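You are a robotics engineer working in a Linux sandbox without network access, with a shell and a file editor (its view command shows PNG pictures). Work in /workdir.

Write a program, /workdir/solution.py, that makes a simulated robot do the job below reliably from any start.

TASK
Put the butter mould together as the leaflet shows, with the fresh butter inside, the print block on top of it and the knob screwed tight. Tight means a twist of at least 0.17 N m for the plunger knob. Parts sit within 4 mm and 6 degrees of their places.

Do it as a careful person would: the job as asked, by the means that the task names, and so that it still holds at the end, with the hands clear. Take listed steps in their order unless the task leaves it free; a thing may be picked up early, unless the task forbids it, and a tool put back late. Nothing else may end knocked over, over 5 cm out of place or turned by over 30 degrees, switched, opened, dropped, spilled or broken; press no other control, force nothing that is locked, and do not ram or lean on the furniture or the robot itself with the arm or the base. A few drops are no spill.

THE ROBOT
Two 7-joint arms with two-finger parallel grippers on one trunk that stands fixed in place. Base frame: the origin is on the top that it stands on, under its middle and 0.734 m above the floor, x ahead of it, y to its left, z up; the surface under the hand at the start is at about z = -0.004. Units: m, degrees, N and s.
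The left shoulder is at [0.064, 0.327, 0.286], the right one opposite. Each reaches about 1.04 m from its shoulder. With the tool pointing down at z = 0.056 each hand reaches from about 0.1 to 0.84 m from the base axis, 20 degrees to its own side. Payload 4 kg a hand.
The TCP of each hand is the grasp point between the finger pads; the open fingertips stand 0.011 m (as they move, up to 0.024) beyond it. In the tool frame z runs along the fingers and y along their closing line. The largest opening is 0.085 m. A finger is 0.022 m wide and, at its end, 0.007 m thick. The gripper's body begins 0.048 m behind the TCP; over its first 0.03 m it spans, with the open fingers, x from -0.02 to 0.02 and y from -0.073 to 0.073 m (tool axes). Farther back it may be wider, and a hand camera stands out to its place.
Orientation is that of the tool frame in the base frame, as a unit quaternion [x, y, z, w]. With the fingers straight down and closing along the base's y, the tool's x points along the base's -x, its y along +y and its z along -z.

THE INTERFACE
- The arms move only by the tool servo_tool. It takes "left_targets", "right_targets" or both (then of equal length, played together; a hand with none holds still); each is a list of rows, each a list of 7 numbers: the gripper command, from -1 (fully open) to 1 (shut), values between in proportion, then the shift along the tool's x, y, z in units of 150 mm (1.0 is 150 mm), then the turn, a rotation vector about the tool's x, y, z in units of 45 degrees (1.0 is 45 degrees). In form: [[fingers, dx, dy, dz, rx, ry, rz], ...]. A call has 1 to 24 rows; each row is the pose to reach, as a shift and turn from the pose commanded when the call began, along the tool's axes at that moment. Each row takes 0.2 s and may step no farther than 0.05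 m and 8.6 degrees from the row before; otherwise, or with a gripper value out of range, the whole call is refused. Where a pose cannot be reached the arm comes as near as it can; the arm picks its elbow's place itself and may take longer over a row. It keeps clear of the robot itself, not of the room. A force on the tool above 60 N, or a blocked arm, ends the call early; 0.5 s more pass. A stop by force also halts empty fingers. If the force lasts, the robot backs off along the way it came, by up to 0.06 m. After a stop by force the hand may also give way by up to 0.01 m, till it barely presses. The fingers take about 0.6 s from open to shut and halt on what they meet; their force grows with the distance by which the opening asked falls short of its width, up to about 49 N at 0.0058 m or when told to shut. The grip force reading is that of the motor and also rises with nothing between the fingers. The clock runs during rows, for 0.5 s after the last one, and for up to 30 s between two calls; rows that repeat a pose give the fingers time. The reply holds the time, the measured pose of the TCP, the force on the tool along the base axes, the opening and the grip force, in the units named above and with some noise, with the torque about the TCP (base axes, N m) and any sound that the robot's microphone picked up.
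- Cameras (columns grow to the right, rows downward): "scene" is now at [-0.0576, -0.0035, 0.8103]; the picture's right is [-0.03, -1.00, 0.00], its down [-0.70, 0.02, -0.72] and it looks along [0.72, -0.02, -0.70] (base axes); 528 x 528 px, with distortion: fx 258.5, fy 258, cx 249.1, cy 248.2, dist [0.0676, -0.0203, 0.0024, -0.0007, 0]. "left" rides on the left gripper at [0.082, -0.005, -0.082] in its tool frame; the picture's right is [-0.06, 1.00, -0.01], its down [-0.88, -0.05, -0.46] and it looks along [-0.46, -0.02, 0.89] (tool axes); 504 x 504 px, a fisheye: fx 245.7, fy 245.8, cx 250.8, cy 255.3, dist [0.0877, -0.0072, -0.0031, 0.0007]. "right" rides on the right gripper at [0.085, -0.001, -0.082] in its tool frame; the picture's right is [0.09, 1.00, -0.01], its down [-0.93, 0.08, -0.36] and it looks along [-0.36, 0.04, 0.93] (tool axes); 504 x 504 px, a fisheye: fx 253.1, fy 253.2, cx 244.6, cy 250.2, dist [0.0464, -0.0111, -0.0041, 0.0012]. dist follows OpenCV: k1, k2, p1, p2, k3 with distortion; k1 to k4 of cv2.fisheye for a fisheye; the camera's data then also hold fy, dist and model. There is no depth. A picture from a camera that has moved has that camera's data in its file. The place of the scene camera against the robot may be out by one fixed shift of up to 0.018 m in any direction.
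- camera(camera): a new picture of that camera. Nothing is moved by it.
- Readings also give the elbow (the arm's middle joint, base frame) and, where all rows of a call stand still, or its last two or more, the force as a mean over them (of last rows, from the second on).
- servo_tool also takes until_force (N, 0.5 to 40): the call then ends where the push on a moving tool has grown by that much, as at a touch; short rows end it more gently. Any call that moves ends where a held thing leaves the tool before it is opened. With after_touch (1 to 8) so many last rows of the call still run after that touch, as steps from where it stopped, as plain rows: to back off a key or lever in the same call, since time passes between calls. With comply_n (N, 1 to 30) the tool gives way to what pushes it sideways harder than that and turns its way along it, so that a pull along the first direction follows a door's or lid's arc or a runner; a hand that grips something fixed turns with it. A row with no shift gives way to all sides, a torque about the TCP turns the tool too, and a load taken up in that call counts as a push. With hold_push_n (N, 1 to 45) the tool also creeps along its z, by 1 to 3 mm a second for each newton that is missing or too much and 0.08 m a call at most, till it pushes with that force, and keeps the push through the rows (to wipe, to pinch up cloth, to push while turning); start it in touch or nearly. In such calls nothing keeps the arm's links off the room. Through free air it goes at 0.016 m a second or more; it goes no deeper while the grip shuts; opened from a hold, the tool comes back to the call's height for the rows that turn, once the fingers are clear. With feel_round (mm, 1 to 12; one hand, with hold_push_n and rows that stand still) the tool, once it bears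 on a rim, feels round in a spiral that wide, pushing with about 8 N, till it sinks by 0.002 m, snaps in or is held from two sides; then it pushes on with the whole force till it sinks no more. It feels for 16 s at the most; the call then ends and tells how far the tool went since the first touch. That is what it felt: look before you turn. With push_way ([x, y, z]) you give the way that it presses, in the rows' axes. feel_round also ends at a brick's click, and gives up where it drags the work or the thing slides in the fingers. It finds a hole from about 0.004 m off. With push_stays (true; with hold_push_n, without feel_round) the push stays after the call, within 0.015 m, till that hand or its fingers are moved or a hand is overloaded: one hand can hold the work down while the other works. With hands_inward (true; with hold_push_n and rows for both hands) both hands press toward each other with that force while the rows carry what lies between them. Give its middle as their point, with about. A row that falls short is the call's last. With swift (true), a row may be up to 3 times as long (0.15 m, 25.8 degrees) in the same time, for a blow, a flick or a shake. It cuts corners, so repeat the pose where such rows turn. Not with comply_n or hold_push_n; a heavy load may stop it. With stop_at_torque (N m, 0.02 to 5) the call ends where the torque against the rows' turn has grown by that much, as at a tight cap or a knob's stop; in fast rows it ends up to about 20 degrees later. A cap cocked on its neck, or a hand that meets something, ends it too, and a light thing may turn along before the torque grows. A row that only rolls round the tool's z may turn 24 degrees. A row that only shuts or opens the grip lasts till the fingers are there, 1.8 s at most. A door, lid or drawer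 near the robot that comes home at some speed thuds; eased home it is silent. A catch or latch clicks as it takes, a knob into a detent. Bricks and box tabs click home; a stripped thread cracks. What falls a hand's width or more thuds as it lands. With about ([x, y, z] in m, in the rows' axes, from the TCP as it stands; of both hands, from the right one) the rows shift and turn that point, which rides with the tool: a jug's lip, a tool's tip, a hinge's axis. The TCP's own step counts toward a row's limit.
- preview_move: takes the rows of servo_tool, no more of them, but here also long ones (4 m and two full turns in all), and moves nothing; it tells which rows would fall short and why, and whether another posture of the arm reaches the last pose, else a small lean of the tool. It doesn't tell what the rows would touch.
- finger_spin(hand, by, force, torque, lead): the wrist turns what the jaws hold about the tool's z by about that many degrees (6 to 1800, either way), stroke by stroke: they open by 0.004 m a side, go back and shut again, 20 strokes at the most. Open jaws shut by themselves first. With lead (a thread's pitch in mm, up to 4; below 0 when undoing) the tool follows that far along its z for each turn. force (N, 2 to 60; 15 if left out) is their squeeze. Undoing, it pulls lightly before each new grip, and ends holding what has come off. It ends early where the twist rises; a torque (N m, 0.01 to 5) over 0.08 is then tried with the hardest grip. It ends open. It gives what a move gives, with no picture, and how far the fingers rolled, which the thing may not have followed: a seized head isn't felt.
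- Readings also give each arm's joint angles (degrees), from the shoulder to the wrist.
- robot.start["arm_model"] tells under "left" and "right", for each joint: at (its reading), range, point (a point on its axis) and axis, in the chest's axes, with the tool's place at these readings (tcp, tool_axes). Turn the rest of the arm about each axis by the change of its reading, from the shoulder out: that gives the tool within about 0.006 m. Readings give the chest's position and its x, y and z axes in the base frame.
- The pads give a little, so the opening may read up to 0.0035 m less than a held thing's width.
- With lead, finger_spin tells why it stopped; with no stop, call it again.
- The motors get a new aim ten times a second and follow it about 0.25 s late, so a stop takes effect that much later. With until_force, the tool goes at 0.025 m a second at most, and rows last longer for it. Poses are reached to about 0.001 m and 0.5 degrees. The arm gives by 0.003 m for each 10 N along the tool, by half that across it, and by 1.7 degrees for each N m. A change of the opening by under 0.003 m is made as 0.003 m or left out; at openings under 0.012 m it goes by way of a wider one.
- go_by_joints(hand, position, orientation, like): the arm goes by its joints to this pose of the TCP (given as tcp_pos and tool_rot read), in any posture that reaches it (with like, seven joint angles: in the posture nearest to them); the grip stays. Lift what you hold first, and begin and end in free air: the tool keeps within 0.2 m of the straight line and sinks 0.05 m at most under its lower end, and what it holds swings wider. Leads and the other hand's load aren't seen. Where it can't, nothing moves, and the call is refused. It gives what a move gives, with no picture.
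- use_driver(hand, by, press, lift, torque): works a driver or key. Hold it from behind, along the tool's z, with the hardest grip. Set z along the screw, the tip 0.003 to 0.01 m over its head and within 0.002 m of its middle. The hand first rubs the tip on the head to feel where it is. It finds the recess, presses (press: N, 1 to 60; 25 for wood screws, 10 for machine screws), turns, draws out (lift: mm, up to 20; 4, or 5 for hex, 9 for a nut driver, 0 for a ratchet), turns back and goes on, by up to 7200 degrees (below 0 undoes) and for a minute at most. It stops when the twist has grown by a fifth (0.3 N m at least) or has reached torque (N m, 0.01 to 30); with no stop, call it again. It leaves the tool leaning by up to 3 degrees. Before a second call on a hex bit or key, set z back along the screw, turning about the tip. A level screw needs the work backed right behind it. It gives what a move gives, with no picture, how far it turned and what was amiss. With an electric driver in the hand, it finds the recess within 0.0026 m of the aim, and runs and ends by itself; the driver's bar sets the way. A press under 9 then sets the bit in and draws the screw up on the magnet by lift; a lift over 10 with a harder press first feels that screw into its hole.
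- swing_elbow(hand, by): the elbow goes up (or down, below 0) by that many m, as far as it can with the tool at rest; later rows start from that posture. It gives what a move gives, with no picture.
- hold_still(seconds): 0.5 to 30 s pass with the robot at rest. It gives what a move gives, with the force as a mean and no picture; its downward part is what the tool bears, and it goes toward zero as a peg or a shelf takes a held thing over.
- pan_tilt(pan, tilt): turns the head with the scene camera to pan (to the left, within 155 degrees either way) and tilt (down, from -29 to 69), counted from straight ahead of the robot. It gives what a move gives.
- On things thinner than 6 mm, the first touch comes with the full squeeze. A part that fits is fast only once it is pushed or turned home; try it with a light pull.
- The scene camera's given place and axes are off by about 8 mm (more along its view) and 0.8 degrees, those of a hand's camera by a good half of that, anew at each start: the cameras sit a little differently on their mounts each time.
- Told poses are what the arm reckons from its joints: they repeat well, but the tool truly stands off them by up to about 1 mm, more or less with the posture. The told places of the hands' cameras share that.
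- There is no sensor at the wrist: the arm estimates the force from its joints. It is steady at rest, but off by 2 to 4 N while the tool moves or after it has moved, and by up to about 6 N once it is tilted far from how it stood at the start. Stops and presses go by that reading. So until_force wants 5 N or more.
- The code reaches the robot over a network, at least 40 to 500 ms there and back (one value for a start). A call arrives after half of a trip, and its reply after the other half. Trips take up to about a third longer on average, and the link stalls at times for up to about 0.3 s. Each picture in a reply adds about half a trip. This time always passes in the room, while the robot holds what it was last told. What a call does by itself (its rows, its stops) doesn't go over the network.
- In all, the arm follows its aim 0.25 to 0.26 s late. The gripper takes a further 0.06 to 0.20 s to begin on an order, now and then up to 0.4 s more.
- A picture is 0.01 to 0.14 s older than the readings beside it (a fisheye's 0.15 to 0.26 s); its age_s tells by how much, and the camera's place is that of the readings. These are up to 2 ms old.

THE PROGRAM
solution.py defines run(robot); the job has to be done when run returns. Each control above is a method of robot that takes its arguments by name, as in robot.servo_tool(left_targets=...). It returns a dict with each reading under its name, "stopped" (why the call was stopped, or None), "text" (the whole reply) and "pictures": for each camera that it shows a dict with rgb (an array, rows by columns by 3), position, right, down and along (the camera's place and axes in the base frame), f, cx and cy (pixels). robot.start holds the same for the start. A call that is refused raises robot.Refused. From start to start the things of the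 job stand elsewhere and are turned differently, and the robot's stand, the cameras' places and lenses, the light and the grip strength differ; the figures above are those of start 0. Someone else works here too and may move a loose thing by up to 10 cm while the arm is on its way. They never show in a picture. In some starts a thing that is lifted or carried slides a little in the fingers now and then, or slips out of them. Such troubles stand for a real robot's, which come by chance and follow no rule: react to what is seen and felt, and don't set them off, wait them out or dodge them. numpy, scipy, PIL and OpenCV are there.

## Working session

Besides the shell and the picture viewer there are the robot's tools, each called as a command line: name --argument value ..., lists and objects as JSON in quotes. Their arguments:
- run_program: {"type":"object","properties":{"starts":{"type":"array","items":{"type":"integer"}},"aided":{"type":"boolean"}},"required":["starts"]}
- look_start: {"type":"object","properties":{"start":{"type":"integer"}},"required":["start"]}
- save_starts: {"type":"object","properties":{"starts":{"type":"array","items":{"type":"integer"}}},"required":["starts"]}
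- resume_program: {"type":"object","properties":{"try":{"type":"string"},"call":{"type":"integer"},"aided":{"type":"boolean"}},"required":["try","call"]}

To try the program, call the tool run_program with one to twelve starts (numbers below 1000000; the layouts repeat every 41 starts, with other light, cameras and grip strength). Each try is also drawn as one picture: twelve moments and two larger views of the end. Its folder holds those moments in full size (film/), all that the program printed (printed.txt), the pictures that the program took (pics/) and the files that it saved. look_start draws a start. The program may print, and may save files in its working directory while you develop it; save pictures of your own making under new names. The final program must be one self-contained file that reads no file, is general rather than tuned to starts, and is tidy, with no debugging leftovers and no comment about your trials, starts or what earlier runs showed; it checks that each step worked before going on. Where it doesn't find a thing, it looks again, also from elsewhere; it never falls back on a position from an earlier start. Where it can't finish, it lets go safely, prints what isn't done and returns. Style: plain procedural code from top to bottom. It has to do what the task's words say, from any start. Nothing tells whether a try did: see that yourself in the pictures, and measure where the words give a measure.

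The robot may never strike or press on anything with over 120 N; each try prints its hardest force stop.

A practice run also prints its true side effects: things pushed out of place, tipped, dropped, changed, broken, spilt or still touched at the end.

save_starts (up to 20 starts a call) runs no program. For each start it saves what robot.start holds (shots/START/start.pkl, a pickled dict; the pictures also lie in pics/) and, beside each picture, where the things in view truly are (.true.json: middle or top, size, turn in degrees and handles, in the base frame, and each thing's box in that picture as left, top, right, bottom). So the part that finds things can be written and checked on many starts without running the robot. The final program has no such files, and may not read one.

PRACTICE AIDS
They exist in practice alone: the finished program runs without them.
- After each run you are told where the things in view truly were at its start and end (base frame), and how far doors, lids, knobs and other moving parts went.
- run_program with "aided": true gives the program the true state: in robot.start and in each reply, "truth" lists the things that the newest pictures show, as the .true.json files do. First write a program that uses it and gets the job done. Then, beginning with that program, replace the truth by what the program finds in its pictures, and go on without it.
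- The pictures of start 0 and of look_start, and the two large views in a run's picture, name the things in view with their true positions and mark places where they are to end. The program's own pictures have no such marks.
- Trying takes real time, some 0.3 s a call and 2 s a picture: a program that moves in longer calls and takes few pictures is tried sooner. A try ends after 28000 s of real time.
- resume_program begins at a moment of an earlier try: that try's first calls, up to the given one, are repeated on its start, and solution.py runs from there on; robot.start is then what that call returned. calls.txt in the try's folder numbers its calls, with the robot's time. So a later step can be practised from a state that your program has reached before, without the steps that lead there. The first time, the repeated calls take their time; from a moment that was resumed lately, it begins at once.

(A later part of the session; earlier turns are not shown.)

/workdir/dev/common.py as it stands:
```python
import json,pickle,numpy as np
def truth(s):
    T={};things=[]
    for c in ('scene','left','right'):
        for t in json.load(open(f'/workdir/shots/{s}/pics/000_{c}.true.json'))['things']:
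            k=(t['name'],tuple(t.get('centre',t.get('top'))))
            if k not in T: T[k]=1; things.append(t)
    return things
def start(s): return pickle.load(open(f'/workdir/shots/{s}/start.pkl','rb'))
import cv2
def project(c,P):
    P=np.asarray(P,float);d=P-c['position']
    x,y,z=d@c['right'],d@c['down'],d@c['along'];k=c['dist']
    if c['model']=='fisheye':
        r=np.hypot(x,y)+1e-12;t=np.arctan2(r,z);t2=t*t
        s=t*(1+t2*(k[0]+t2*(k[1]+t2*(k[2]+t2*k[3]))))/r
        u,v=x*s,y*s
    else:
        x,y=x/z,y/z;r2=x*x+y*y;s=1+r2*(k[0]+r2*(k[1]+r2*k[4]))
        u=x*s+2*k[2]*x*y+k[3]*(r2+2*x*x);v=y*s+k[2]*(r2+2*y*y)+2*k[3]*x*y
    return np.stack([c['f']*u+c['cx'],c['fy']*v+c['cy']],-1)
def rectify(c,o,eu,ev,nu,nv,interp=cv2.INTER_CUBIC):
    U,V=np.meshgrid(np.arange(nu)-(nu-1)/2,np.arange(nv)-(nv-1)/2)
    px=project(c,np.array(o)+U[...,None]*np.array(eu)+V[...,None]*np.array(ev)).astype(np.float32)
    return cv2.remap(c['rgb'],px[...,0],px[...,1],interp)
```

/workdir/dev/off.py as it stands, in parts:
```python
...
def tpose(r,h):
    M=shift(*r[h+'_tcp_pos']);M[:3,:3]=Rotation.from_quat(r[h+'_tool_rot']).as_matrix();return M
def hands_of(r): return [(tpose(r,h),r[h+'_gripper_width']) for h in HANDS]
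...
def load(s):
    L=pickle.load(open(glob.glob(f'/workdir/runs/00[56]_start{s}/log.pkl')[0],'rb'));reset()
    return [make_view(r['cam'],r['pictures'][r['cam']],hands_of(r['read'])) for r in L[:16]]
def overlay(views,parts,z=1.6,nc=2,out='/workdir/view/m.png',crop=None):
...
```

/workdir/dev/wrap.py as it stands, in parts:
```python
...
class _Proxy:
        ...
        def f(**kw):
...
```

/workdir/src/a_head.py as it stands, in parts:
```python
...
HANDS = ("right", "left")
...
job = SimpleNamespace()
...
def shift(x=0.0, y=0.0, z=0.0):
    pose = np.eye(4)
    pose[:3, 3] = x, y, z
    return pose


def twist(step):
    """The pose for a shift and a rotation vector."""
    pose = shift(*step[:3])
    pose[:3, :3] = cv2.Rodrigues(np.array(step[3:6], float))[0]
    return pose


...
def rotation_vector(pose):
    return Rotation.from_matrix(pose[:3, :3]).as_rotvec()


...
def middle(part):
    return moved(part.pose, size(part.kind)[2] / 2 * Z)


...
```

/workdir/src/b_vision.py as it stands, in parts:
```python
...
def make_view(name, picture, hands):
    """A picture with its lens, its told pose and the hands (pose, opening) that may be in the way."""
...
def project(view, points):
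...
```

run_program --starts '[0,2,5]' --aided true

```text
start 0: the program ran to its end; ended at 419 s after 212 calls; force stops 0; side effects: butter yoke2 is still touched; picture: runs/007_start0/film.png
truly, at the start (base frame, m): mould base middle [0.431, 0.012, 0.023], turned 85.0 degrees; long mould side middle [0.367, -0.251, 0.041], turned 85.0 degrees; short mould end middle [0.477, -0.192, 0.035], turned -95.0 degrees; yoke middle [0.574, -0.121, 0.023], turned 168.0 degrees; long mould side middle [0.416, 0.283, 0.041], turned 85.0 degrees; short mould end middle [0.513, 0.204, 0.035], turned -95.0 degrees; yoke middle [0.501, 0.368, 0.023], turned -82.0 degrees; block of fresh butter middle [0.591, -0.24, 0.028], turned 132.0 degrees; print block middle [0.618, 0.076, 0.028], turned 173.0 degrees; plunger knob middle [0.638, 0.212, 0.026], turned -149.0 degrees; black work board middle [0.49, 0.007, 0.008], turned 85.0 degrees; butter mould leaflet middle [0.179, 0.009, 0.129], turned 81.0 degrees
truly, at the end (base frame, m): mould base middle [0.431, 0.012, 0.023], turned 85.0 degrees; long mould side middle [0.463, 0.009, 0.059], turned 85.0 degrees; short mould end middle [0.426, -0.043, 0.065], turned -95.0 degrees; yoke middle [0.425, -0.062, 0.089], turned 84.0 degrees; long mould side middle [0.398, 0.015, 0.059], turned -95.0 degrees; short mould end middle [0.436, 0.066, 0.065], turned -95.0 degrees; yoke middle [0.438, 0.086, 0.163], turned -96.0 degrees; block of fresh butter middle [0.591, -0.24, 0.028], turned 132.0 degrees; print block middle [0.618, 0.076, 0.028], turned 173.0 degrees; plunger knob middle [0.638, 0.212, 0.026], turned -149.0 degrees; black work board middle [0.49, 0.007, 0.008], turned 85.0 degrees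; butter mould leaflet middle [0.179, 0.009, 0.129], turned 81.0 degrees
NOT SEATED ('yoke', -75, 0, 61, 90)
0, in place
    move(hand, shift(z=way_in + 0.01) @ aim(hand, seat), 0.02)
                                        ~~~^^^^^^^^^^^^
  File "solution.py", line 967, in aim
    track_held(hand, view)
    ~~~~~~~~~~^^^^^^^^^^^^
  File "solution.py", line 961, in track_held
    raise RuntimeError(f"the {part.kind} is not in the fingers as it was")
RuntimeError: the yoke is not in the fingers as it was

cpu 16 calls 212

start 2: the program ran to its end; ended at 191 s after 79 calls; force stops 0; side effects: none; picture: runs/007_start2/film.png
truly, at the start (base frame, m): mould base middle [0.49, 0.007, 0.019], turned 83.0 degrees; long mould side middle [0.42, -0.25, 0.037], turned 83.0 degrees; short mould end middle [0.53, -0.194, 0.031], turned 83.0 degrees; yoke middle [0.489, -0.268, 0.019], turned -82.0 degrees; long mould side middle [0.483, 0.273, 0.037], turned 83.0 degrees; short mould end middle [0.576, 0.193, 0.031], turned -97.0 degrees; yoke middle [0.549, 0.344, 0.019], turned 4.0 degrees; block of fresh butter middle [0.635, -0.075, 0.024], turned -61.0 degrees; print block middle [0.676, 0.105, 0.024], turned 53.0 degrees; plunger knob middle [0.685, 0.198, 0.022], turned -90.0 degrees; butter mould leaflet middle [0.233, 0.005, 0.125], turned 86.0 degrees; black work board middle [0.548, 0.0, 0.004], turned 83.0 degrees
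truly, at the end (base frame, m): mould base middle [0.49, 0.007, 0.019], turned 83.0 degrees; long mould side middle [0.42, -0.25, 0.037], turned 83.0 degrees; short mould end middle [0.53, -0.194, 0.031], turned 83.0 degrees; yoke middle [0.489, -0.268, 0.019], turned -82.0 degrees; long mould side middle [0.482, 0.273, 0.037], turned 83.0 degrees; short mould end middle [0.576, 0.193, 0.031], turned -97.0 degrees; yoke middle [0.549, 0.344, 0.019], turned 4.0 degrees; block of fresh butter middle [0.635, -0.075, 0.024], turned -61.0 degrees; print block middle [0.676, 0.105, 0.024], turned 53.0 degrees; plunger knob middle [0.685, 0.198, 0.022], turned -90.0 degrees; black work board middle [0.548, 0.0, 0.004], turned 83.0 degrees; butter mould leaflet middle [0.233, 0.005, 0.125], turned 86.0 degrees
0, in place
    move(hand, shift(z=way_in + 0.01) @ aim(hand, seat), 0.02)
                                        ~~~^^^^^^^^^^^^
  File "solution.py", line 967, in aim
    track_held(hand, view)
    ~~~~~~~~~~^^^^^^^^^^^^
  File "solution.py", line 961, in track_held
    raise RuntimeError(f"the {part.kind} is not in the fingers as it was")
RuntimeError: the side is not in the fingers as it was

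cpu 14 calls 79

start 5: the program ran to its end; ended at 231 s after 105 calls; force stops 0; side effects: butter side1 is still touched; picture: runs/007_start5/film.png
truly, at the start (base frame, m): mould base middle [0.397, 0.038, 0.02], turned 51.0 degrees; long mould side middle [0.197, -0.147, 0.038], turned 51.0 degrees; short mould end middle [0.322, -0.158, 0.032], turned -129.0 degrees; yoke middle [0.322, -0.23, 0.02], turned -84.0 degrees; long mould side middle [0.535, 0.274, 0.038], turned 51.0 degrees; short mould end middle [0.581, 0.147, 0.032], turned -127.0 degrees; yoke middle [0.725, 0.168, 0.02], turned -59.0 degrees; block of fresh butter middle [0.44, -0.251, 0.025], turned 118.0 degrees; print block middle [0.64, -0.014, 0.025], turned -67.0 degrees; plunger knob middle [0.582, -0.078, 0.023], turned 141.0 degrees; black work board middle [0.444, 0.001, 0.005], turned 51.0 degrees; butter mould leaflet middle [0.226, 0.222, 0.125], turned 57.0 degrees
truly, at the end (base frame, m): mould base middle [0.397, 0.038, 0.02], turned 51.0 degrees; long mould side middle [0.372, 0.059, 0.155], turned -129.0 degrees; short mould end middle [0.322, -0.158, 0.032], turned -129.0 degrees; yoke middle [0.322, -0.23, 0.02], turned -84.0 degrees; long mould side middle [0.422, 0.017, 0.056], turned 51.0 degrees; short mould end middle [0.581, 0.147, 0.032], turned -127.0 degrees; yoke middle [0.725, 0.168, 0.02], turned -59.0 degrees; block of fresh butter middle [0.44, -0.251, 0.025], turned 118.0 degrees; print block middle [0.64, -0.014, 0.025], turned -67.0 degrees; plunger knob middle [0.582, -0.078, 0.023], turned 141.0 degrees; black work board middle [0.444, 0.001, 0.005], turned 51.0 degrees; butter mould leaflet middle [0.226, 0.222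, 0.125], turned 57.0 degrees
0, in place
    move(hand, shift(z=way_in + 0.01) @ aim(hand, seat), 0.02)
                                        ~~~^^^^^^^^^^^^
  File "solution.py", line 967, in aim
    track_held(hand, view)
    ~~~~~~~~~~^^^^^^^^^^^^
  File "solution.py", line 961, in track_held
    raise RuntimeError(f"the {part.kind} is not in the fingers as it was")
RuntimeError: the side is not in the fingers as it was

cpu 14 calls 105
```

```bash
cd /workdir; grep -v "camera" runs/007_start0/log.txt | cut -c1-420 | awk 'NR<=72'; echo ...; grep "^    " runs/007_start0/log.txt | tail -n +22 | cut -c1-160
```

```text
1 t1.5 servo r  p[444.9, -119.8, 380.2] F[0.7, -1.9, 0.2] w85.1 g0.2
2 t2.7 servo l  p[429.6, 331.3, 380.5] F[0.5, 0.2, -1.2] w85.1 g0.1
3 t10.8 go_by r  p[420.4, -440.1, 379.8] F[1.8, -2.7, 0.1] w85.1 g0.0 q[-14, 8, 4, 84, -1, 88, 1]
4 t18.5 go_by l  p[420.3, 479.8, 380.4] F[-0.3, 0.0, -0.8] w85.1 g0.0 q[-21, 10, 2, 82, 0, 88, 0]
5 pan_tilt [0, 58]
    board [498.5, 4.2, 7.0] 85.5 leaflet [315.0, 15.1, -2.2] 85.37
12 t30.9 go_by r  p[550.7, -99.8, 241.6] F[0.2, -2.0, -0.4] w85.1 g0.0 q[25, 35, -1, 70, 0, 75, -30]
15 t35.2 go_by r  p[532.6, -330.0, 241.9] F[1.7, -1.0, -0.3] w85.1 g0.0 q[1, 25, 1, 86, -1, 69, -4]
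18 t45.3 go_by r  p[450.8, -92.3, 241.9] F[-0.3, -2.1, -1.3] w85.1 g0.0 q[29, 24, -3, 89, 2, 67, 143]
21 t50.6 go_by r  p[432.8, -321.8, 241.7] F[0.4, -1.3, -0.2] w85.1 g0.0 q[-27, 16, -36, 104, 11, 64, 163]
24 t61.6 go_by r  p[420.1, -440.1, 380.2] F[-0.1, -1.6, 1.0] w85.1 g0.0 q[-18, 8, -1, 84, 0, 88, 0]
25 t70.4 go_by l  p[466.5, 107.1, 241.5] F[1.2, 0.8, -0.7] w85.1 g0.0 q[27, 24, -3, 88, 1, 68, 155]
28 t80.8 go_by l  p[583.8, 328.5, 241.9] F[0.1, -1.0, 0.0] w85.1 g0.0 q[0, 32, 0, 75, 0, 73, 5]
31 t84.8 go_by l  p[566.6, 98.8, 242.3] F[0.4, 0.2, -0.9] w85.1 g0.0 q[24, 37, -1, 66, 1, 77, -20]
34 t94.6 go_by l  p[484.7, 335.9, 241.8] F[0.0, -1.6, -0.4] w85.1 g0.1 q[26, 22, 38, 96, -14, 67, -160]
37 t102.4 go_by l  p[432.8, 36.8, 169.4] F[0.6, -0.7, -1.6] w85.1 g0.1 q[27, 26, 1, 104, -27, 46, -93]
40 t108.4 go_by l  p[458.3, 7.5, 169.2] F[-2.3, -1.1, 2.1] w85.1 g0.2 q[32, 47, -2, 63, -8, 87, -28]
43 t115.2 go_by l  p[432.6, 29.3, 152.0] F[-0.2, -0.4, 0.7] w85.1 g0.1 q[37, 32, -2, 93, 1, 55, 54]
46 t122.9 go_by l  p[467.4, 6.5, 134.5] F[-0.8, 0.5, 1.1] w85.1 g0.0 q[33, 47, -3, 70, -5, 77, 152]
49 t126.0 servo l  p[467.7, 6.8, 189.4] F[1.4, 0.0, -0.8] w85.1 g0.1
50 t134.6 go_by l  p[419.9, 480.5, 380.3] F[-0.5, 0.1, -1.3] w85.1 g0.1 q[-20, 10, 3, 82, -1, 88, 1]
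51 t140.9 go_by r  p[428.3, -17.7, 169.1] F[-1.1, -1.0, -0.1] w85.1 g0.1 q[31, 25, 2, 106, -27, 40, -104]
54 t147.2 go_by r  p[457.8, 7.4, 168.5] F[-0.1, 0.1, 0.0] w85.1 g0.0 q[32, 47, -1, 64, -11, 85, -35]
57 t154.0 go_by r  p[429.3, -10.3, 152.3] F[0.4, -0.3, -0.6] w85.1 g0.1 q[39, 33, -3, 91, 2, 56, 43]
60 t161.7 go_by r  p[467.4, 6.5, 134.1] F[1.2, -0.2, 0.5] w85.1 g0.1 q[32, 47, -4, 70, -7, 75, 143]
    base [431.1, 11.5, 7.7] 84.82 0.9666 0.9947
    board [490.6, 6.5, 7.7] 84.83 leaflet [275.1, -5.8, 0.7] 81.48
    identify 0 [('side', (0.72), [367.5, -252.3, 41.0]), ('side', (0.8), [415.7, 282.5, 40.5]), ('end', (0.83), [513.4, 203.7, 34.8]), ('end', (0.78), [477.6, -192.5, 35.1]), ('print block', (0.92), [618.3, 74.6, 22.2]), ('print block', (0.49), [591.5, -240.8, 26.9]), ('print block', (0.49), [604.2, 76.3, 22.2]), ('print block', (0.56), [637.3, 72.5, 21.5]), ('butter', (0.52), [618.4, 74.8, 20.8]), ('butter', (0.69),
    identify 0 [('yoke', (0.85), [500.5, 367.5, 21.6]), ('yoke', (0.75), [574.9, -121.9, 21.3]), ('knob', (0.94), [638.4, 210.9, 25.9])]
    identify 0.01194 []
    identify 0.01194 []
    survey scale 0.9951 [('base', [431.1, 11.5, 22.8], (84.9), (0.97)), ('side', [415.5, 283.1, 40.4], (84.9), (0.79)), ('side', [367.5, -252.5, 40.8], (84.9), (0.72)), ('end', [513.4, 204.0, 34.7], (174.8), (0.83)), ('end', [477.8, -192.5, 35.1], (174.6), (0.78)), ('yoke', [500.5, 367.8, 21.9], (-171.6), (0.85)), ('yoke', [575.2, -121.5, 22.2], (-101.8), (0.74)), ('butter', [591.7, -240.7, 28.3], (132.0), (0.7)), ('
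    choose ('side', 0, -33, 18, 0) right cost 0.21 [367.5, -252.5, 40.8] d[0.0, -0.0, 66.4] r[-180.0, 0.0, 0.0] 0.03495
63 t177.7 go_by r  p[368.1, -252.3, 190.0] F[0.2, -1.5, 0.3] w85.1 g0.0 q[14, 11, 1, 119, 0, 51, 71]
    track side 0.83 d[0.8, -0.7, 0.5] r[-1.0, -0.6, -0.0]
66 t180.9 servo r  p[366.8, -252.3, 114.7] F[0.5, -2.7, 0.3] w85.1 g0.0
    track side 0.89 d[0.1, -0.1, 0.4] r[-0.0, -0.1, -0.0]
69 t184.4 servo r  p[367.0, -252.6, 104.8] F[1.4, -1.4, 0.7] w34.4 g0.1
70 t186.4 servo r {'until_force': 7} p[367.2, -251.8, 75.4] F[0.9, -1.1, 0.2] w34.4 g0.0
71 t187.8 servo r  p[367.3, -251.9, 75.6] F[1.1, -0.8, 0.1] w14.4 g0.0
72 t189.0 servo r  p[367.2, -251.9, 75.6] F[1.1, -0.8, 0.1] w10.8 g48.7
    grip side 10.9 10.8 48.7
73 t190.5 servo r  p[367.3, -251.9, 95.8] F[0.4, -1.6, -1.1] w10.8 g49.1
74 t192.3 servo r  p[367.3, -251.8, 190.4] F[-0.5, -1.0, -1.5] w10.8 g49.2
75 t195.1 go_by r  p[463.4, 9.3, 189.7] F[0.1, -1.0, -0.8] w10.8 g49.3 q[39, 35, -2, 80, 1, 65, 44]
    track side 0.82 d[-1.9, -0.2, 0.0] r[-0.1, 1.5, 0.3]
    track base 0.99 d[0.0, -0.6, 0.0] r[-0.0, 0.0, -0.0]
78 t198.6 servo r  p[464.7, 9.3, 114.8] F[-0.2, -0.6, -1.4] w10.8 g48.8
    track side 0.65 d[0.4, -0.2, 0.2] r[0.0, -0.2, 0.1]
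    track base 0.96 d[-0.0, -0.2, 0.0] r[-0.0, 0.0, 0.0]
81 t201.6 servo r  p[463.8, 9.1, 107.0] F[-0.9, 0.1, -0.4] w10.8 g48.7
82 t204.1 servo r {'until_force': 7} p[464.0, 8.9, 93.2] F[-0.9, -0.4, 2.8] w10.8 g48.5
    placed side d[-0.1, -0.1, -0.7] r[-0.2, -0.4, -0.1] part d[-0.5, -0.0, 0.7] r[-0.2, 0.4, 0.1]
83 t205.5 servo r  p[463.8, 8.8, 92.6] F[-0.7, -1.0, 0.2] w18.8 g0.1
84 t207.1 servo r  p[464.5, 8.7, 132.3] F[0.2, -1.2, -0.6] w18.8 g0.0
85 t208.7 servo r  p[464.5, 8.7, 131.8] F[0.1, -1.0, -0.5] w84.7 g0.0
    track base 0.99 d[-0.1, -0.0, 0.0] r[-0.0, -0.0, -0.0]
    track side 0.86 d[0.5, -1.1, 0.3] r[-1.1, -0.2, 0.0]
    sits ('side', 0, -33, 18, 0) d[0.5, -1.1, 0.3] r[-1.1, -0.2, 0.0]
88 t212.0 servo r  p[464.3, 8.9, 191.0] F[0.9, -0.5, -0.1] w84.7 g0.1
    choose ('side', 0, 33, 18, 180) left cost 0.28 [415.5, 283.1, 40.4] d[0.0, -0.0, 66.4] r[-180.0, 0.0, 0.0] 0.03495
89 t215.5 go_by r  p[419.5, -440.4, 379.7] F[0.3, -0.2, -0.3] w84.7 g0.0 q[-16, 8, 1, 84, 0, 88, 0]
90 t221.1 go_by l  p[415.4, 283.2, 189.6] F[0.3, -1.3, 0.4] w85.1 g0.1 q[10, 15, 3, 113, -1, 52, -92]
    track side 0.79 d[0.1, -0.1, 0.8] r[-0.2, -0.4, -0.0]
93 t224.2 servo l  p[415.8, 282.4, 114.3] F[0.1, 0.3, -0.4] w85.1 g0.1
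    track side 0.69 d[0.2, 0.1, 0.7] r[0.0, -0.2, 0.0]
96 t227.6 servo l  p[415.0, 282.4, 105.6] F[0.3, -0.2, 0.0] w34.8 g0.1
97 t229.8 servo l {'until_force': 7} p[415.7, 283.1, 75.5] F[-0.8, -0.8, 0.6] w34.8 g0.1
98 t231.1 servo l  p[415.8, 283.1, 75.7] F[-0.4, -0.8, 0.5] w14.8 g0.1
99 t232.3 servo l  p[415.7, 283.1, 75.7] F[-0.1, -0.9, 0.7] w11.2 g48.9
    grip side 10.9 11.2 48.9
100 t233.7 servo l  p[415.7, 283.4, 95.6] F[0.2, -1.1, -1.9] w10.8 g48.8
...
    track side 0.79 d[0.1, -0.1, 0.8] r[-0.2, -0.4, -0.0]
    track side 0.69 d[0.2, 0.1, 0.7] r[0.0, -0.2, 0.0]
    grip side 10.9 11.2 48.9
    track side 0.72 d[2.7, -0.4, 3.7] r[-0.9, -2.1, -0.0]
    track base 0.90 d[0.4, 1.0, -0.0] r[0.0, 0.0, 0.0]
    track side 0.68 d[-4.8, 0.4, -3.4] r[0.9, 3.8, -0.5]
    track base 0.91 d[0.2, 0.4, 0.0] r[-0.0, -0.0, 0.0]
    placed side d[-0.0, -0.2, -1.8] r[0.1, -0.5, 0.1] part d[-0.7, 0.3, 1.8] r[0.1, 0.5, -0.1]
    track base 0.91 d[0.1, -0.1, -0.0] r[0.0, 0.0, -0.0]
    track side 0.78 d[0.4, -1.4, -0.2] r[-1.4, 0.1, 0.0]
    sits ('side', 0, 33, 18, 180) d[0.4, -1.4, -0.2] r[-1.4, 0.1, 0.0]
    choose ('end', -55, 0, 30, 90) right cost 0.06 [477.8, -192.5, 35.1] d[-0.0, 0.0, 56.5] r[0.0, 180.0, 0.0] 0.03296
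    track end 0.95 d[0.1, -0.1, 0.4] r[-0.2, -0.0, 0.2]
    track end 0.94 d[0.0, 0.0, 0.3] r[-0.1, 0.0, -0.0]
    grip end 9 8.7 48.7
    track end 0.72 d[-0.1, 0.0, -0.1] r[-0.3, 0.5, 0.1]
    track base 0.88 d[-0.5, -0.8, 0.0] r[-0.0, -0.0, 0.1]
    track end 0.93 d[0.2, -0.0, 0.2] r[-0.2, -1.2, -0.1]
    track base 0.87 d[0.1, -0.2, 0.0] r[-0.0, -0.0, -0.0]
    placed end d[0.4, 0.5, -1.4] r[-0.1, -0.0, -0.0] part d[-0.4, 0.6, 1.4] r[0.1, -0.0, 0.0]
    track base 0.94 d[0.1, 0.2, 0.0] r[-0.0, 0.0, 0.0]
    track end 0.97 d[-0.6, 0.2, 1.6] r[-0.2, -0.9, 0.1]
    sits ('end', -55, 0, 30, 90) d[-0.6, 0.2, 1.6] r[-0.2, -0.9, 0.1]
    choose ('end', 55, 0, 30, 90) left cost 0.02 [513.4, 204.0, 34.7] d[-0.0, 0.0, 56.5] r[0.0, 180.0, 0.0] 0.03296
    track end 0.82 d[0.4, 0.5, 0.2] r[0.2, -0.2, 0.2]
    track end 0.78 d[0.0, -0.1, 0.2] r[-0.0, 0.1, 0.0]
    grip end 9 8.7 48.9
    track end 0.70 d[0.1, -0.0, 0.1] r[-0.2, 0.5, -0.4]
    track base 0.96 d[-0.2, 0.8, 0.0] r[-0.0, -0.0, 0.0]
    track end 0.76 d[-0.4, 0.0, -0.5] r[-0.0, 0.1, -0.0]
    track base 0.95 d[0.0, -0.3, -0.0] r[-0.0, 0.0, 0.0]
    placed end d[0.4, 0.5, 0.3] r[0.1, -0.1, 0.3] part d[-0.3, 0.5, -0.3] r[-0.1, -0.1, -0.3]
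    track base 0.95 d[0.3, 0.3, -0.0] r[-0.0, 0.0, -0.0]
    track end 0.85 d[0.6, 2.6, 0.5] r[2.1, -0.8, 0.2]
    sits ('end', 55, 0, 30, 90) d[0.6, 2.6, 0.5] r[2.1, -0.8, 0.2]
    choose ('yoke', -75, 0, 61, 90) right cost 0.12 [575.2, -121.5, 22.2] d[-0.0, 0.0, 42.5] r[0.0, 180.0, 0.0] 0.03793
    track yoke 0.89 d[1.1, 0.2, -0.3] r[0.0, 0.1, -0.2]
    track yoke 0.81 d[1.0, -0.1, -1.0] r[-0.3, -0.2, 0.1]
    grip yoke 13.9 14.1 48.6
    track yoke 0.68 d[-0.7, -0.1, -2.0] r[-0.1, 1.4, 0.2]
    track base 0.95 d[-0.3, -1.1, 0.0] r[-0.0, -0.0, 0.0]
    track yoke 0.76 d[-0.2, -0.1, -1.0] r[-0.0, 1.2, -0.1]
    track base 0.96 d[-0.1, 0.3, 0.0] r[-0.0, 0.0, -0.0]
    placed yoke d[0.1, -0.2, -0.2] r[-0.2, 0.0, 0.1] part d[-0.2, -0.1, 6.2] r[0.2, 0.0, -0.1]
    track base 0.91 d[0.1, -0.4, -0.0] r[-0.0, 0.0, 0.0]
    track yoke 0.36 d[0.9, 0.3, 2.7] r[-0.1, -3.3, 0.9]
    choose ('yoke', 75, 0, 61, 90) left cost 0.02 [500.5, 367.8, 21.9] d[-0.0, 0.0, 42.5] r[0.0, 180.0, 0.0] 0.03793
    track yoke 0.76 d[-0.4, 0.6, -0.1] r[0.2, 0.4, 0.2]
    track yoke 0.67 d[0.0, 0.3, -0.1] r[0.6, 0.6, 0.2]
    grip yoke 13.9 14.1 48.4
    track yoke 0.41 d[0.8, 0.5, -2.2] r[-0.1, 1.0, 0.3]
    try: _run(_Proxy(robot))
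         ~~~~^^^^^^^^^^^^^^^
    place(hand, seat)
    ~~~~~^^^^^^^^^^^^
    move(hand, shift(z=way_in + 0.01) @ aim(hand, seat), 0.02)
                                        ~~~^^^^^^^^^^^^
    track_held(hand, view)
    ~~~~~~~~~~^^^^^^^^^^^^
    raise RuntimeError(f"the {part.kind} is not in the fingers as it was")
```

```bash
cd /workdir && grep -v camera runs/007_start2/log.txt | grep -B18 Traceback | cut -c1-260;  grep -v camera runs/007_start5/log.txt | grep -B8 Traceback | cut -c1-260
```

```text
    identify 0.01171 []
    survey scale 0.9754 [('base', [490.0, 7.1, 20.8], (83.3), (0.95)), ('side', [482.1, 273.4, 38.3], (83.3), (0.72)), ('end', [575.8, 193.3, 32.6], (173.2), (0.77)), ('end', [530.2, -194.1, 32.6], (173.2), (0.67)), ('yoke', [548.3, 343.4, 20.4], (93.8), (0.84
    choose ('side', 0, -33, 18, 0) left cost 0.29 [482.1, 273.4, 38.3] d[-0.0, 0.0, 65.6] r[0.0, 180.0, 0.0] 0.03473
63 t162.0 servo r  p[528.0, 7.8, 190.7] F[2.2, -1.5, -1.6] w85.2 g0.0
64 t170.0 go_by r  p[419.6, -439.8, 380.3] F[0.3, 0.8, 1.1] w85.2 g0.1 q[-15, 8, 2, 84, 0, 88, 1]
65 t175.2 go_by l  p[482.3, 273.0, 190.1] F[0.2, -0.3, -0.9] w85.2 g0.1 q[6, 23, -2, 100, 1, 57, 88]
    track side 0.86 d[-0.6, 0.7, 0.3] r[0.3, 0.3, 0.1]
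68 t177.6 servo l  p[481.8, 273.2, 111.7] F[-0.2, 0.3, -1.5] w85.2 g0.1
    track side 0.81 d[-0.1, -0.2, 0.3] r[-0.2, 0.1, -0.0]
71 t180.3 servo l  p[481.8, 274.2, 101.8] F[1.3, -1.0, -1.7] w35.1 g0.0
72 t182.1 servo l {'until_force': 7} p[482.1, 273.0, 71.9] F[-0.6, 0.6, -1.0] w35.1 g0.1
73 t183.1 servo l  p[482.1, 273.1, 72.8] F[-0.4, -1.0, -1.3] w14.4 g0.0
74 t184.1 servo l  p[482.1, 273.1, 72.8] F[-0.4, -1.0, -1.3] w10.8 g43.8
    grip side 10.7 10.8 43.8
75 t185.3 servo l  p[482.6, 272.8, 92.6] F[1.3, 0.9, -2.4] w10.8 g44.0
76 t187.1 servo l  p[482.2, 272.9, 190.2] F[1.1, -1.5, -0.2] w0.0 g32.4 ['stopped in row 5 (left hand): the held thing left the tool; the commanded pose is now the measured one']
77 t189.4 go_by l  p[522.3, 2.9, 189.8] F[-0.1, -0.4, -0.5] w0.0 g32.2 q[35, 40, -1, 71, 1, 69, 61]
    track side 0.15 d[-7.7, 0.2, 8.1] r[0.4, 3.8, -0.7]
Traceback (most recent call last):
98 t214.9 servo l {'until_force': 7} p[195.9, -147.0, 72.8] F[0.6, 2.8, 1.0] w35.6 g0.0
99 t216.3 servo l  p[196.0, -147.1, 73.1] F[0.6, 2.8, 1.0] w15.6 g0.1
100 t217.6 servo l  p[196.0, -147.0, 73.0] F[0.3, 2.9, 0.8] w11.2 g59.0
    grip side 11 11.2 59
101 t219.0 servo l  p[195.8, -147.0, 92.6] F[-0.3, 2.1, -1.4] w11.2 g58.2
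102 t220.8 servo l  p[196.2, -147.2, 190.5] F[0.8, 2.3, 0.1] w11.2 g59.0
103 t229.2 go_by l  p[372.5, 59.3, 190.1] F[0.8, 3.7, 0.4] w10.8 g58.7 q[41, 21, 1, 103, 0, 55, -91]
    track side 0.42 d[0.6, 0.1, -0.6] r[-0.4, -0.6, -0.1]
Traceback (most recent call last):
```

```bash
cd /workdir && cat >> dev/off.py <<'E'
def runlog(name):
    d=glob.glob(f'/workdir/runs/{name}')[0];R=pickle.load(open(d+'/log.pkl','rb'));R['dir']=d;return R
def set_state(st):
    import copy
    vars(job).update(copy.deepcopy(st))
def view_at(R,n,state=True):
    "the view taken by call n (1-based); also restores the job's state of that moment"
    e=R['log'][n-1];c=e['kw']['camera'];p=dict(e['pictures'][c])
    k=sum(x['name']=='camera' for x in R['log'][:n-1]);f=[f for f in sorted(glob.glob(R['dir']+'/pics/*.png'),key=lambda f:int(f.split('/')[-1].split('_')[0])) if '/000_' not in f][k];assert c in f
    p['rgb']=cv2.imread(f)[:,:,::-1].copy()
    r=[x['reply'] for x in R['log'][:n] if 'reply' in x and 'clock' in x['reply']][-1]
    if state: set_state(e['state']);job.reply=r
    v=make_view(c,p,hands_of(r));v.n=n;return v
def cams(R): return [i+1 for i,e in enumerate(R['log']) if e['name']=='camera']
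def crop(v,parts,z=3,half=(110,110),at=None,draw=True):
    c=project(v,middle(parts[0]) if at is None else at);c=np.clip(c,half,504-np.array(half)).astype(int)
    return overlay([v],parts if draw else [],z,1,None,(c[0]-half[0],c[0]+half[0],c[1]-half[1],c[1]+half[1]))
def sheet(ims,nc):
    h=min(i.shape[0] for i in ims);w=min(i.shape[1] for i in ims);ims=[i[:h,:w] for i in ims]
    while len(ims)%nc: ims.append(ims[0]*0)
    cv2.imwrite('/workdir/view/m.png',np.vstack([np.hstack(ims[i:i+nc]) for i in range(0,len(ims),nc)]))
E
cat > dev/t.py <<'E'
from off import *
R=runlog('007_start0');ims=[]
for n in cams(R):
    v=view_at(R,n)
    if job.held: print(n,[p.kind for p in job.held.values()]);ims.append(crop(v,list(job.held.values()),1.5,(110,200),draw=False))
sheet([ims[i] for i in(0,2,3,5,7,8,9,10)],4)
E
python3 dev/t.py
```

```text
77 ['side']
80 ['side']
104 ['side']
107 ['side']
131 ['end']
134 ['end']
158 ['end']
161 ['end']
185 ['yoke']
188 ['yoke']
212 ['yoke']
```

View /workdir/view/m.png

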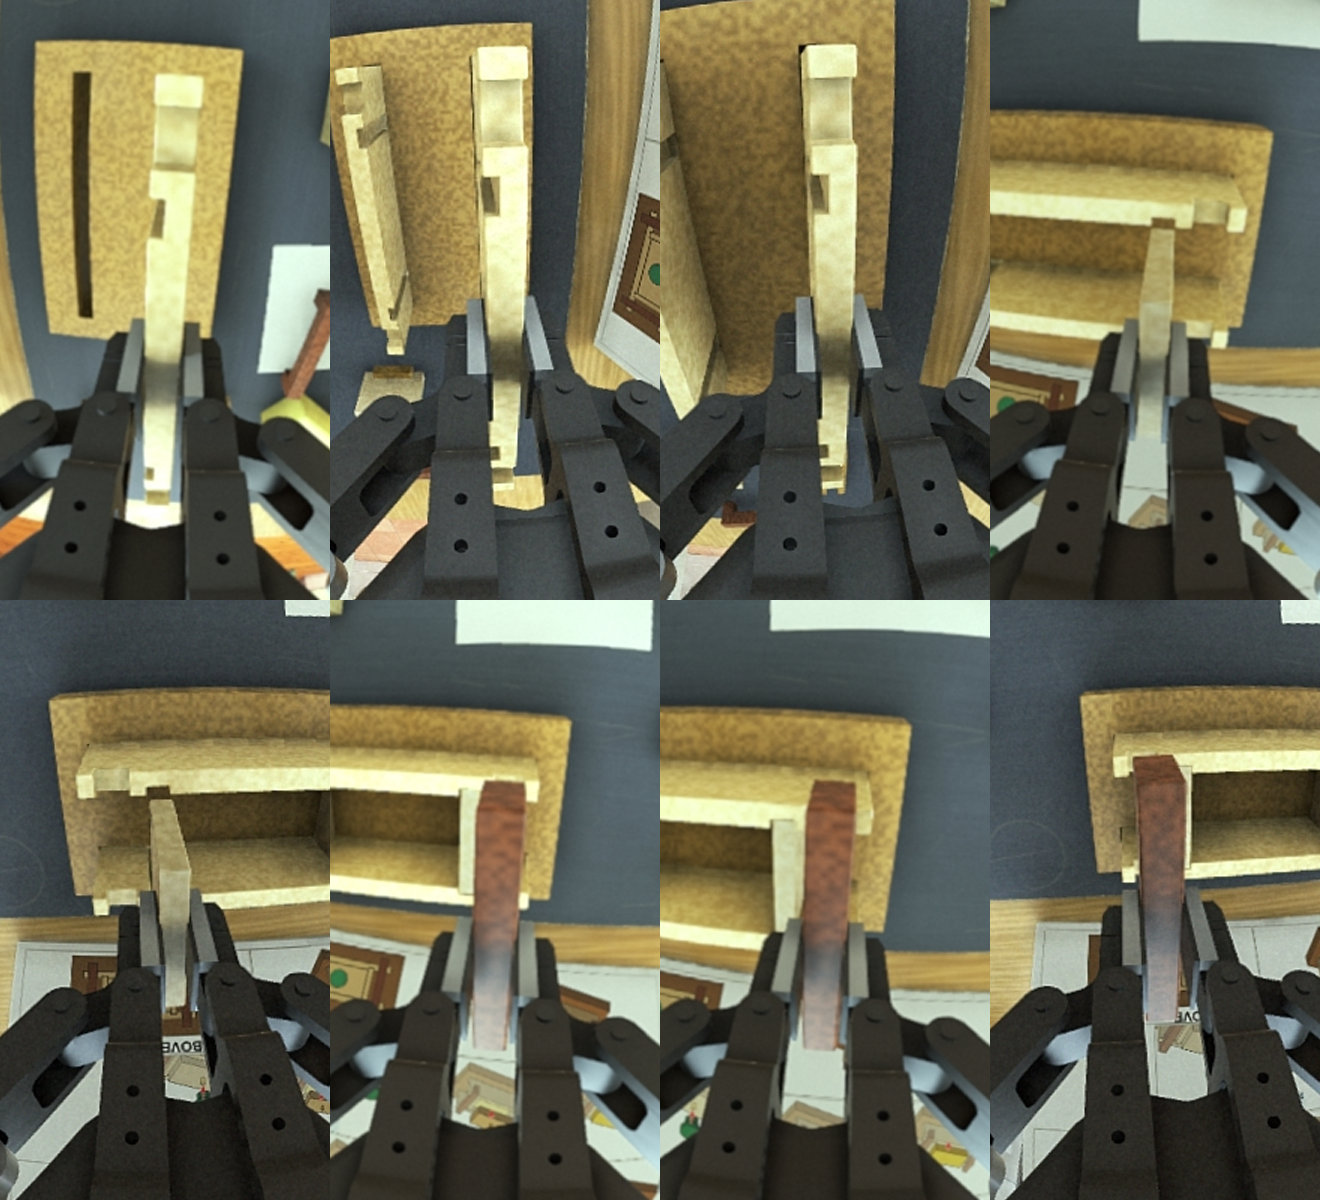

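```bash
cd /workdir && cat > dev/t7.py <<'E'
"commanded vs measured pose"
from off import *
R=runlog(sys.argv[1]);cmd={h:tpose(R['start'],h) for h in HANDS};last=None
for i,e in enumerate(R['log']):
    kw=e['kw'];r=e.get('reply')
    if e['name']=='go_by_joints':
        h=kw['hand'];cmd[h]=shift(*kw['position']);cmd[h][:3,:3]=Rotation.from_quat(kw['orientation']).as_matrix()
    elif e['name']=='servo_tool':
        h='left' if 'left_targets' in kw else 'right';row=np.array(kw[h+'_targets'][-1]);old=cmd[h];cmd[h]=cmd[h]@twist(np.r_[row[1:4]*.15,np.radians(row[4:]*45)])
    elif e['name']!='hold_still':continue
    if r['stopped']:cmd[h]=tpose(r,h)
    if int(sys.argv[2])<=i+1<=int(sys.argv[3]):
        print(i+1,e['name'][:5],h[0],'err',(tpose(r,h)[:3,3]-cmd[h][:3,3])*1000,np.degrees(rotation_vector(tpose(r,h)@inv(cmd[h]))),'step',(cmd[h][:3,3]-old[:3,3])*1000 if e['name']=='servo_tool' else '')
E
python3 dev/t7.py 007_start0 63 140
```

```text
63 go_by r err [0.47 0.15 0.  ] [-0.02  0.21  0.19] step 
64 hold_ r err [ 0.57  0.25 -0.1 ] [-0.01  0.37  0.19] step 
66 servo r err [-0.31  0.17 -0.27] [-0.09 -0.   -0.19] step [ -0.52  -0.02 -75.03]
67 hold_ r err [-0.31  0.17  0.13] [ 0.07 -0.17 -0.19] step 
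69 servo r err [-0.55 -0.23 -0.31] [-0.   -0.13 -0.07] step [ 0.44  0.1  -9.86]
70 servo r err [-0.55  0.16 -0.15] [-0.08 -0.1   0.04] step [  0.2    0.41 -29.56]
71 servo r err [-0.45  0.06  0.05] [-0.08 -0.26  0.04] step [ 0. -0.  0.]
72 servo r err [-0.55  0.06  0.05] [-0.08 -0.1   0.04] step [-0.  0.  0.]
73 servo r err [-0.48  0.09  0.25] [ 0.   -0.18  0.04] step [ 0.03 -0.03 20.  ]
74 servo r err [-0.78  0.19  0.65] [ 0.   -0.18  0.04] step [ 0.3  0.  94.2]
75 go_by r err [-0.25  0.37 -0.3 ] [ 0.1   0.02 -0.08] step 
76 hold_ r err [-0.15 -0.03 -0.1 ] [ 0.1   0.02 -0.08] step 
78 servo r err [0.3  0.34 0.11] [ 0.29 -0.02  0.12] step [  0.75   0.03 -75.31]
79 hold_ r err [0.2  0.14 0.11] [0.21 0.07 0.04] step 
81 servo r err [-0.16  0.31 -0.36] [0.01 0.1  0.19] step [-0.44 -0.17 -7.34]
82 servo r err [-0.33  0.26  0.82] [-0.37 -0.03  0.28] step [  0.38  -0.15 -14.98]
83 servo r err [-0.53  0.16  0.22] [0.2  0.03 0.28] step [-0.  0.  0.]
84 servo r err [ 0.19 -0.08 -0.08] [ 0.12 -0.05  0.28] step [-0.02  0.14 40.  ]
85 servo r err [ 0.19 -0.08 -0.58] [0.2  0.03 0.28] step [0. 0. 0.]
86 hold_ r err [ 0.19 -0.08 -0.58] [0.2  0.03 0.28] step 
88 servo r err [ 0.01 -0.09  0.42] [ 0.12 -0.05  0.28] step [-0.03  0.2  58.2 ]
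89 go_by r err [-0.5 -0.4 -0.3] [ 0.1  -0.13 -0.25] step 
90 go_by l err [-0.15  0.12 -0.4 ] [0.28 0.15 0.18] step 
91 hold_ l err [-0.05  0.12 -0.1 ] [ 0.27 -0.02  0.02] step 
93 servo l err [ 0.3  0.1 -0.6] [0.2  0.31 0.21] step [ -0.05  -0.78 -75.1 ]
94 hold_ l err [ 0.5  0.2 -0.2] [0.19 0.15 0.21] step 
96 servo l err [ 0.06 -0.13 -0.06] [-0.05  0.13  0.38] step [-0.56  0.23 -9.24]
97 servo l err [ 0.28  0.19 -0.02] [ 0.12  0.17 -0.02] step [  0.48   0.38 -30.14]
98 servo l err [0.38 0.19 0.18] [ 0.12  0.17 -0.02] step [0. 0. 0.]
99 servo l err [0.28 0.19 0.18] [ 0.12  0.17 -0.1 ] step [0. 0. 0.]
100 servo l err [0.34 0.45 0.08] [ 0.12  0.17 -0.02] step [-0.06  0.04 20.  ]
101 servo l err [ 0.12 -0.05  0.68] [ 0.2   0.09 -0.1 ] step [-0.28  0.2  94.4 ]
102 go_by l err [-0.49 -0.01  0.2 ] [ 0.06 -0.16  0.22] step 
103 hold_ l err [-0.39  0.09  0.3 ] [ 0.06 -0.16  0.22] step 
105 servo l err [-0.13 -0.3  -0.65] [-0.13 -0.05  0.02] step [ -1.26   0.8  -79.65]
106 hold_ l err [-0.23 -0.3  -0.15] [-0.13 -0.05  0.02] step 
108 servo l err [-0.46 -0.12  0.55] [ 0.26 -0.1  -0.14] step [ 0.23  0.22 -2.99]
109 servo l err [-0.26  0.04  2.88] [ 0.72 -0.25 -0.21] step [  0.2   -0.26 -16.13]
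110 servo l err [-0.16 -0.06  2.68] [ 1.05 -0.26 -0.21] step [0. 0. 0.]
111 servo l err [-0.24 -0.19  0.59] [ 0.16 -0.13  0.19] step [ 0.18  0.73 39.99]
112 servo l err [-0.44 -0.19  0.19] [ 0.16 -0.13  0.19] step [ 0. -0. -0.]
113 hold_ l err [-0.44 -0.19  0.19] [ 0.16 -0.13  0.19] step 
115 servo l err [-0.18 -0.06  0.29] [ 0.08 -0.21  0.27] step [ 0.14  0.16 58.6 ]
116 go_by l err [-0.6  0.5  0.1] [-0.09 -0.14 -0.16] step 
117 go_by r err [0.06 0.09 0.  ] [ 0.06  0.37 -0.15] step 
118 hold_ r err [-0.04  0.09  0.  ] [ 0.05  0.25 -0.15] step 
120 servo r err [0.27 0.35 0.25] [-0.08  0.13 -0.17] step [  0.4   -0.25 -84.85]
121 hold_ r err [-0.23  0.05  0.45] [-0.09  0.02 -0.17] step 
123 servo r err [-0.65  0.37 -0.09] [-0.36 -0.16 -0.19] step [ -0.28  -0.03 -10.15]
124 servo r err [-0.29  0.03 -0.74] [-0.06 -0.24 -0.21] step [  0.34  -0.16 -29.46]
125 servo r err [-0.29  0.03 -0.54] [-0.04  0.22 -0.21] step [0. 0. 0.]
126 servo r err [-0.19  0.03 -0.54] [-0.04  0.1  -0.21] step [ 0. -0.  0.]
127 servo r err [-0.26 -0.25 -0.44] [-0.04  0.22 -0.21] step [-0.04 -0.02 20.  ]
128 servo r err [-0.36  0.12  0.76] [-0.04  0.22 -0.21] step [ -0.4   -0.07 104.9 ]
129 go_by r err [-0.43  0.54  0.  ] [-0.02  0.27  0.03] step 
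130 hold_ r err [-0.13  0.04  0.2 ] [-0.03  0.15  0.03] step 
132 servo r err [-0.06  0.24 -0.09] [ 0.24 -0.18  0.06] step [  1.43  -0.3  -32.51]
133 hold_ r err [-0.06 -0.06 -0.09] [ 0.24 -0.18  0.06] step 
135 servo r err [-0.2   0.43 -0.61] [ 0.07  0.08 -0.05] step [-1.06  0.41 -6.88]
136 servo r err [ 0.05 -0.04  1.3 ] [ 0.01  0.11 -0.04] step [  0.24  -0.53 -56.71]
137 servo r err [-0.15 -0.24 -0.4 ] [ 0.01  0.11 -0.04] step [0. 0. 0.]
138 servo r err [0.13 0.05 0.9 ] [ 0.12 -0.01 -0.04] step [-0.08  0.01 40.  ]
139 servo r err [ 0.13 -0.25  0.2 ] [ 0.13  0.11 -0.04] step [ 0. -0. -0.]
140 hold_ r err [ 0.13 -0.25  0.2 ] [ 0.13  0.11 -0.04] step 
```

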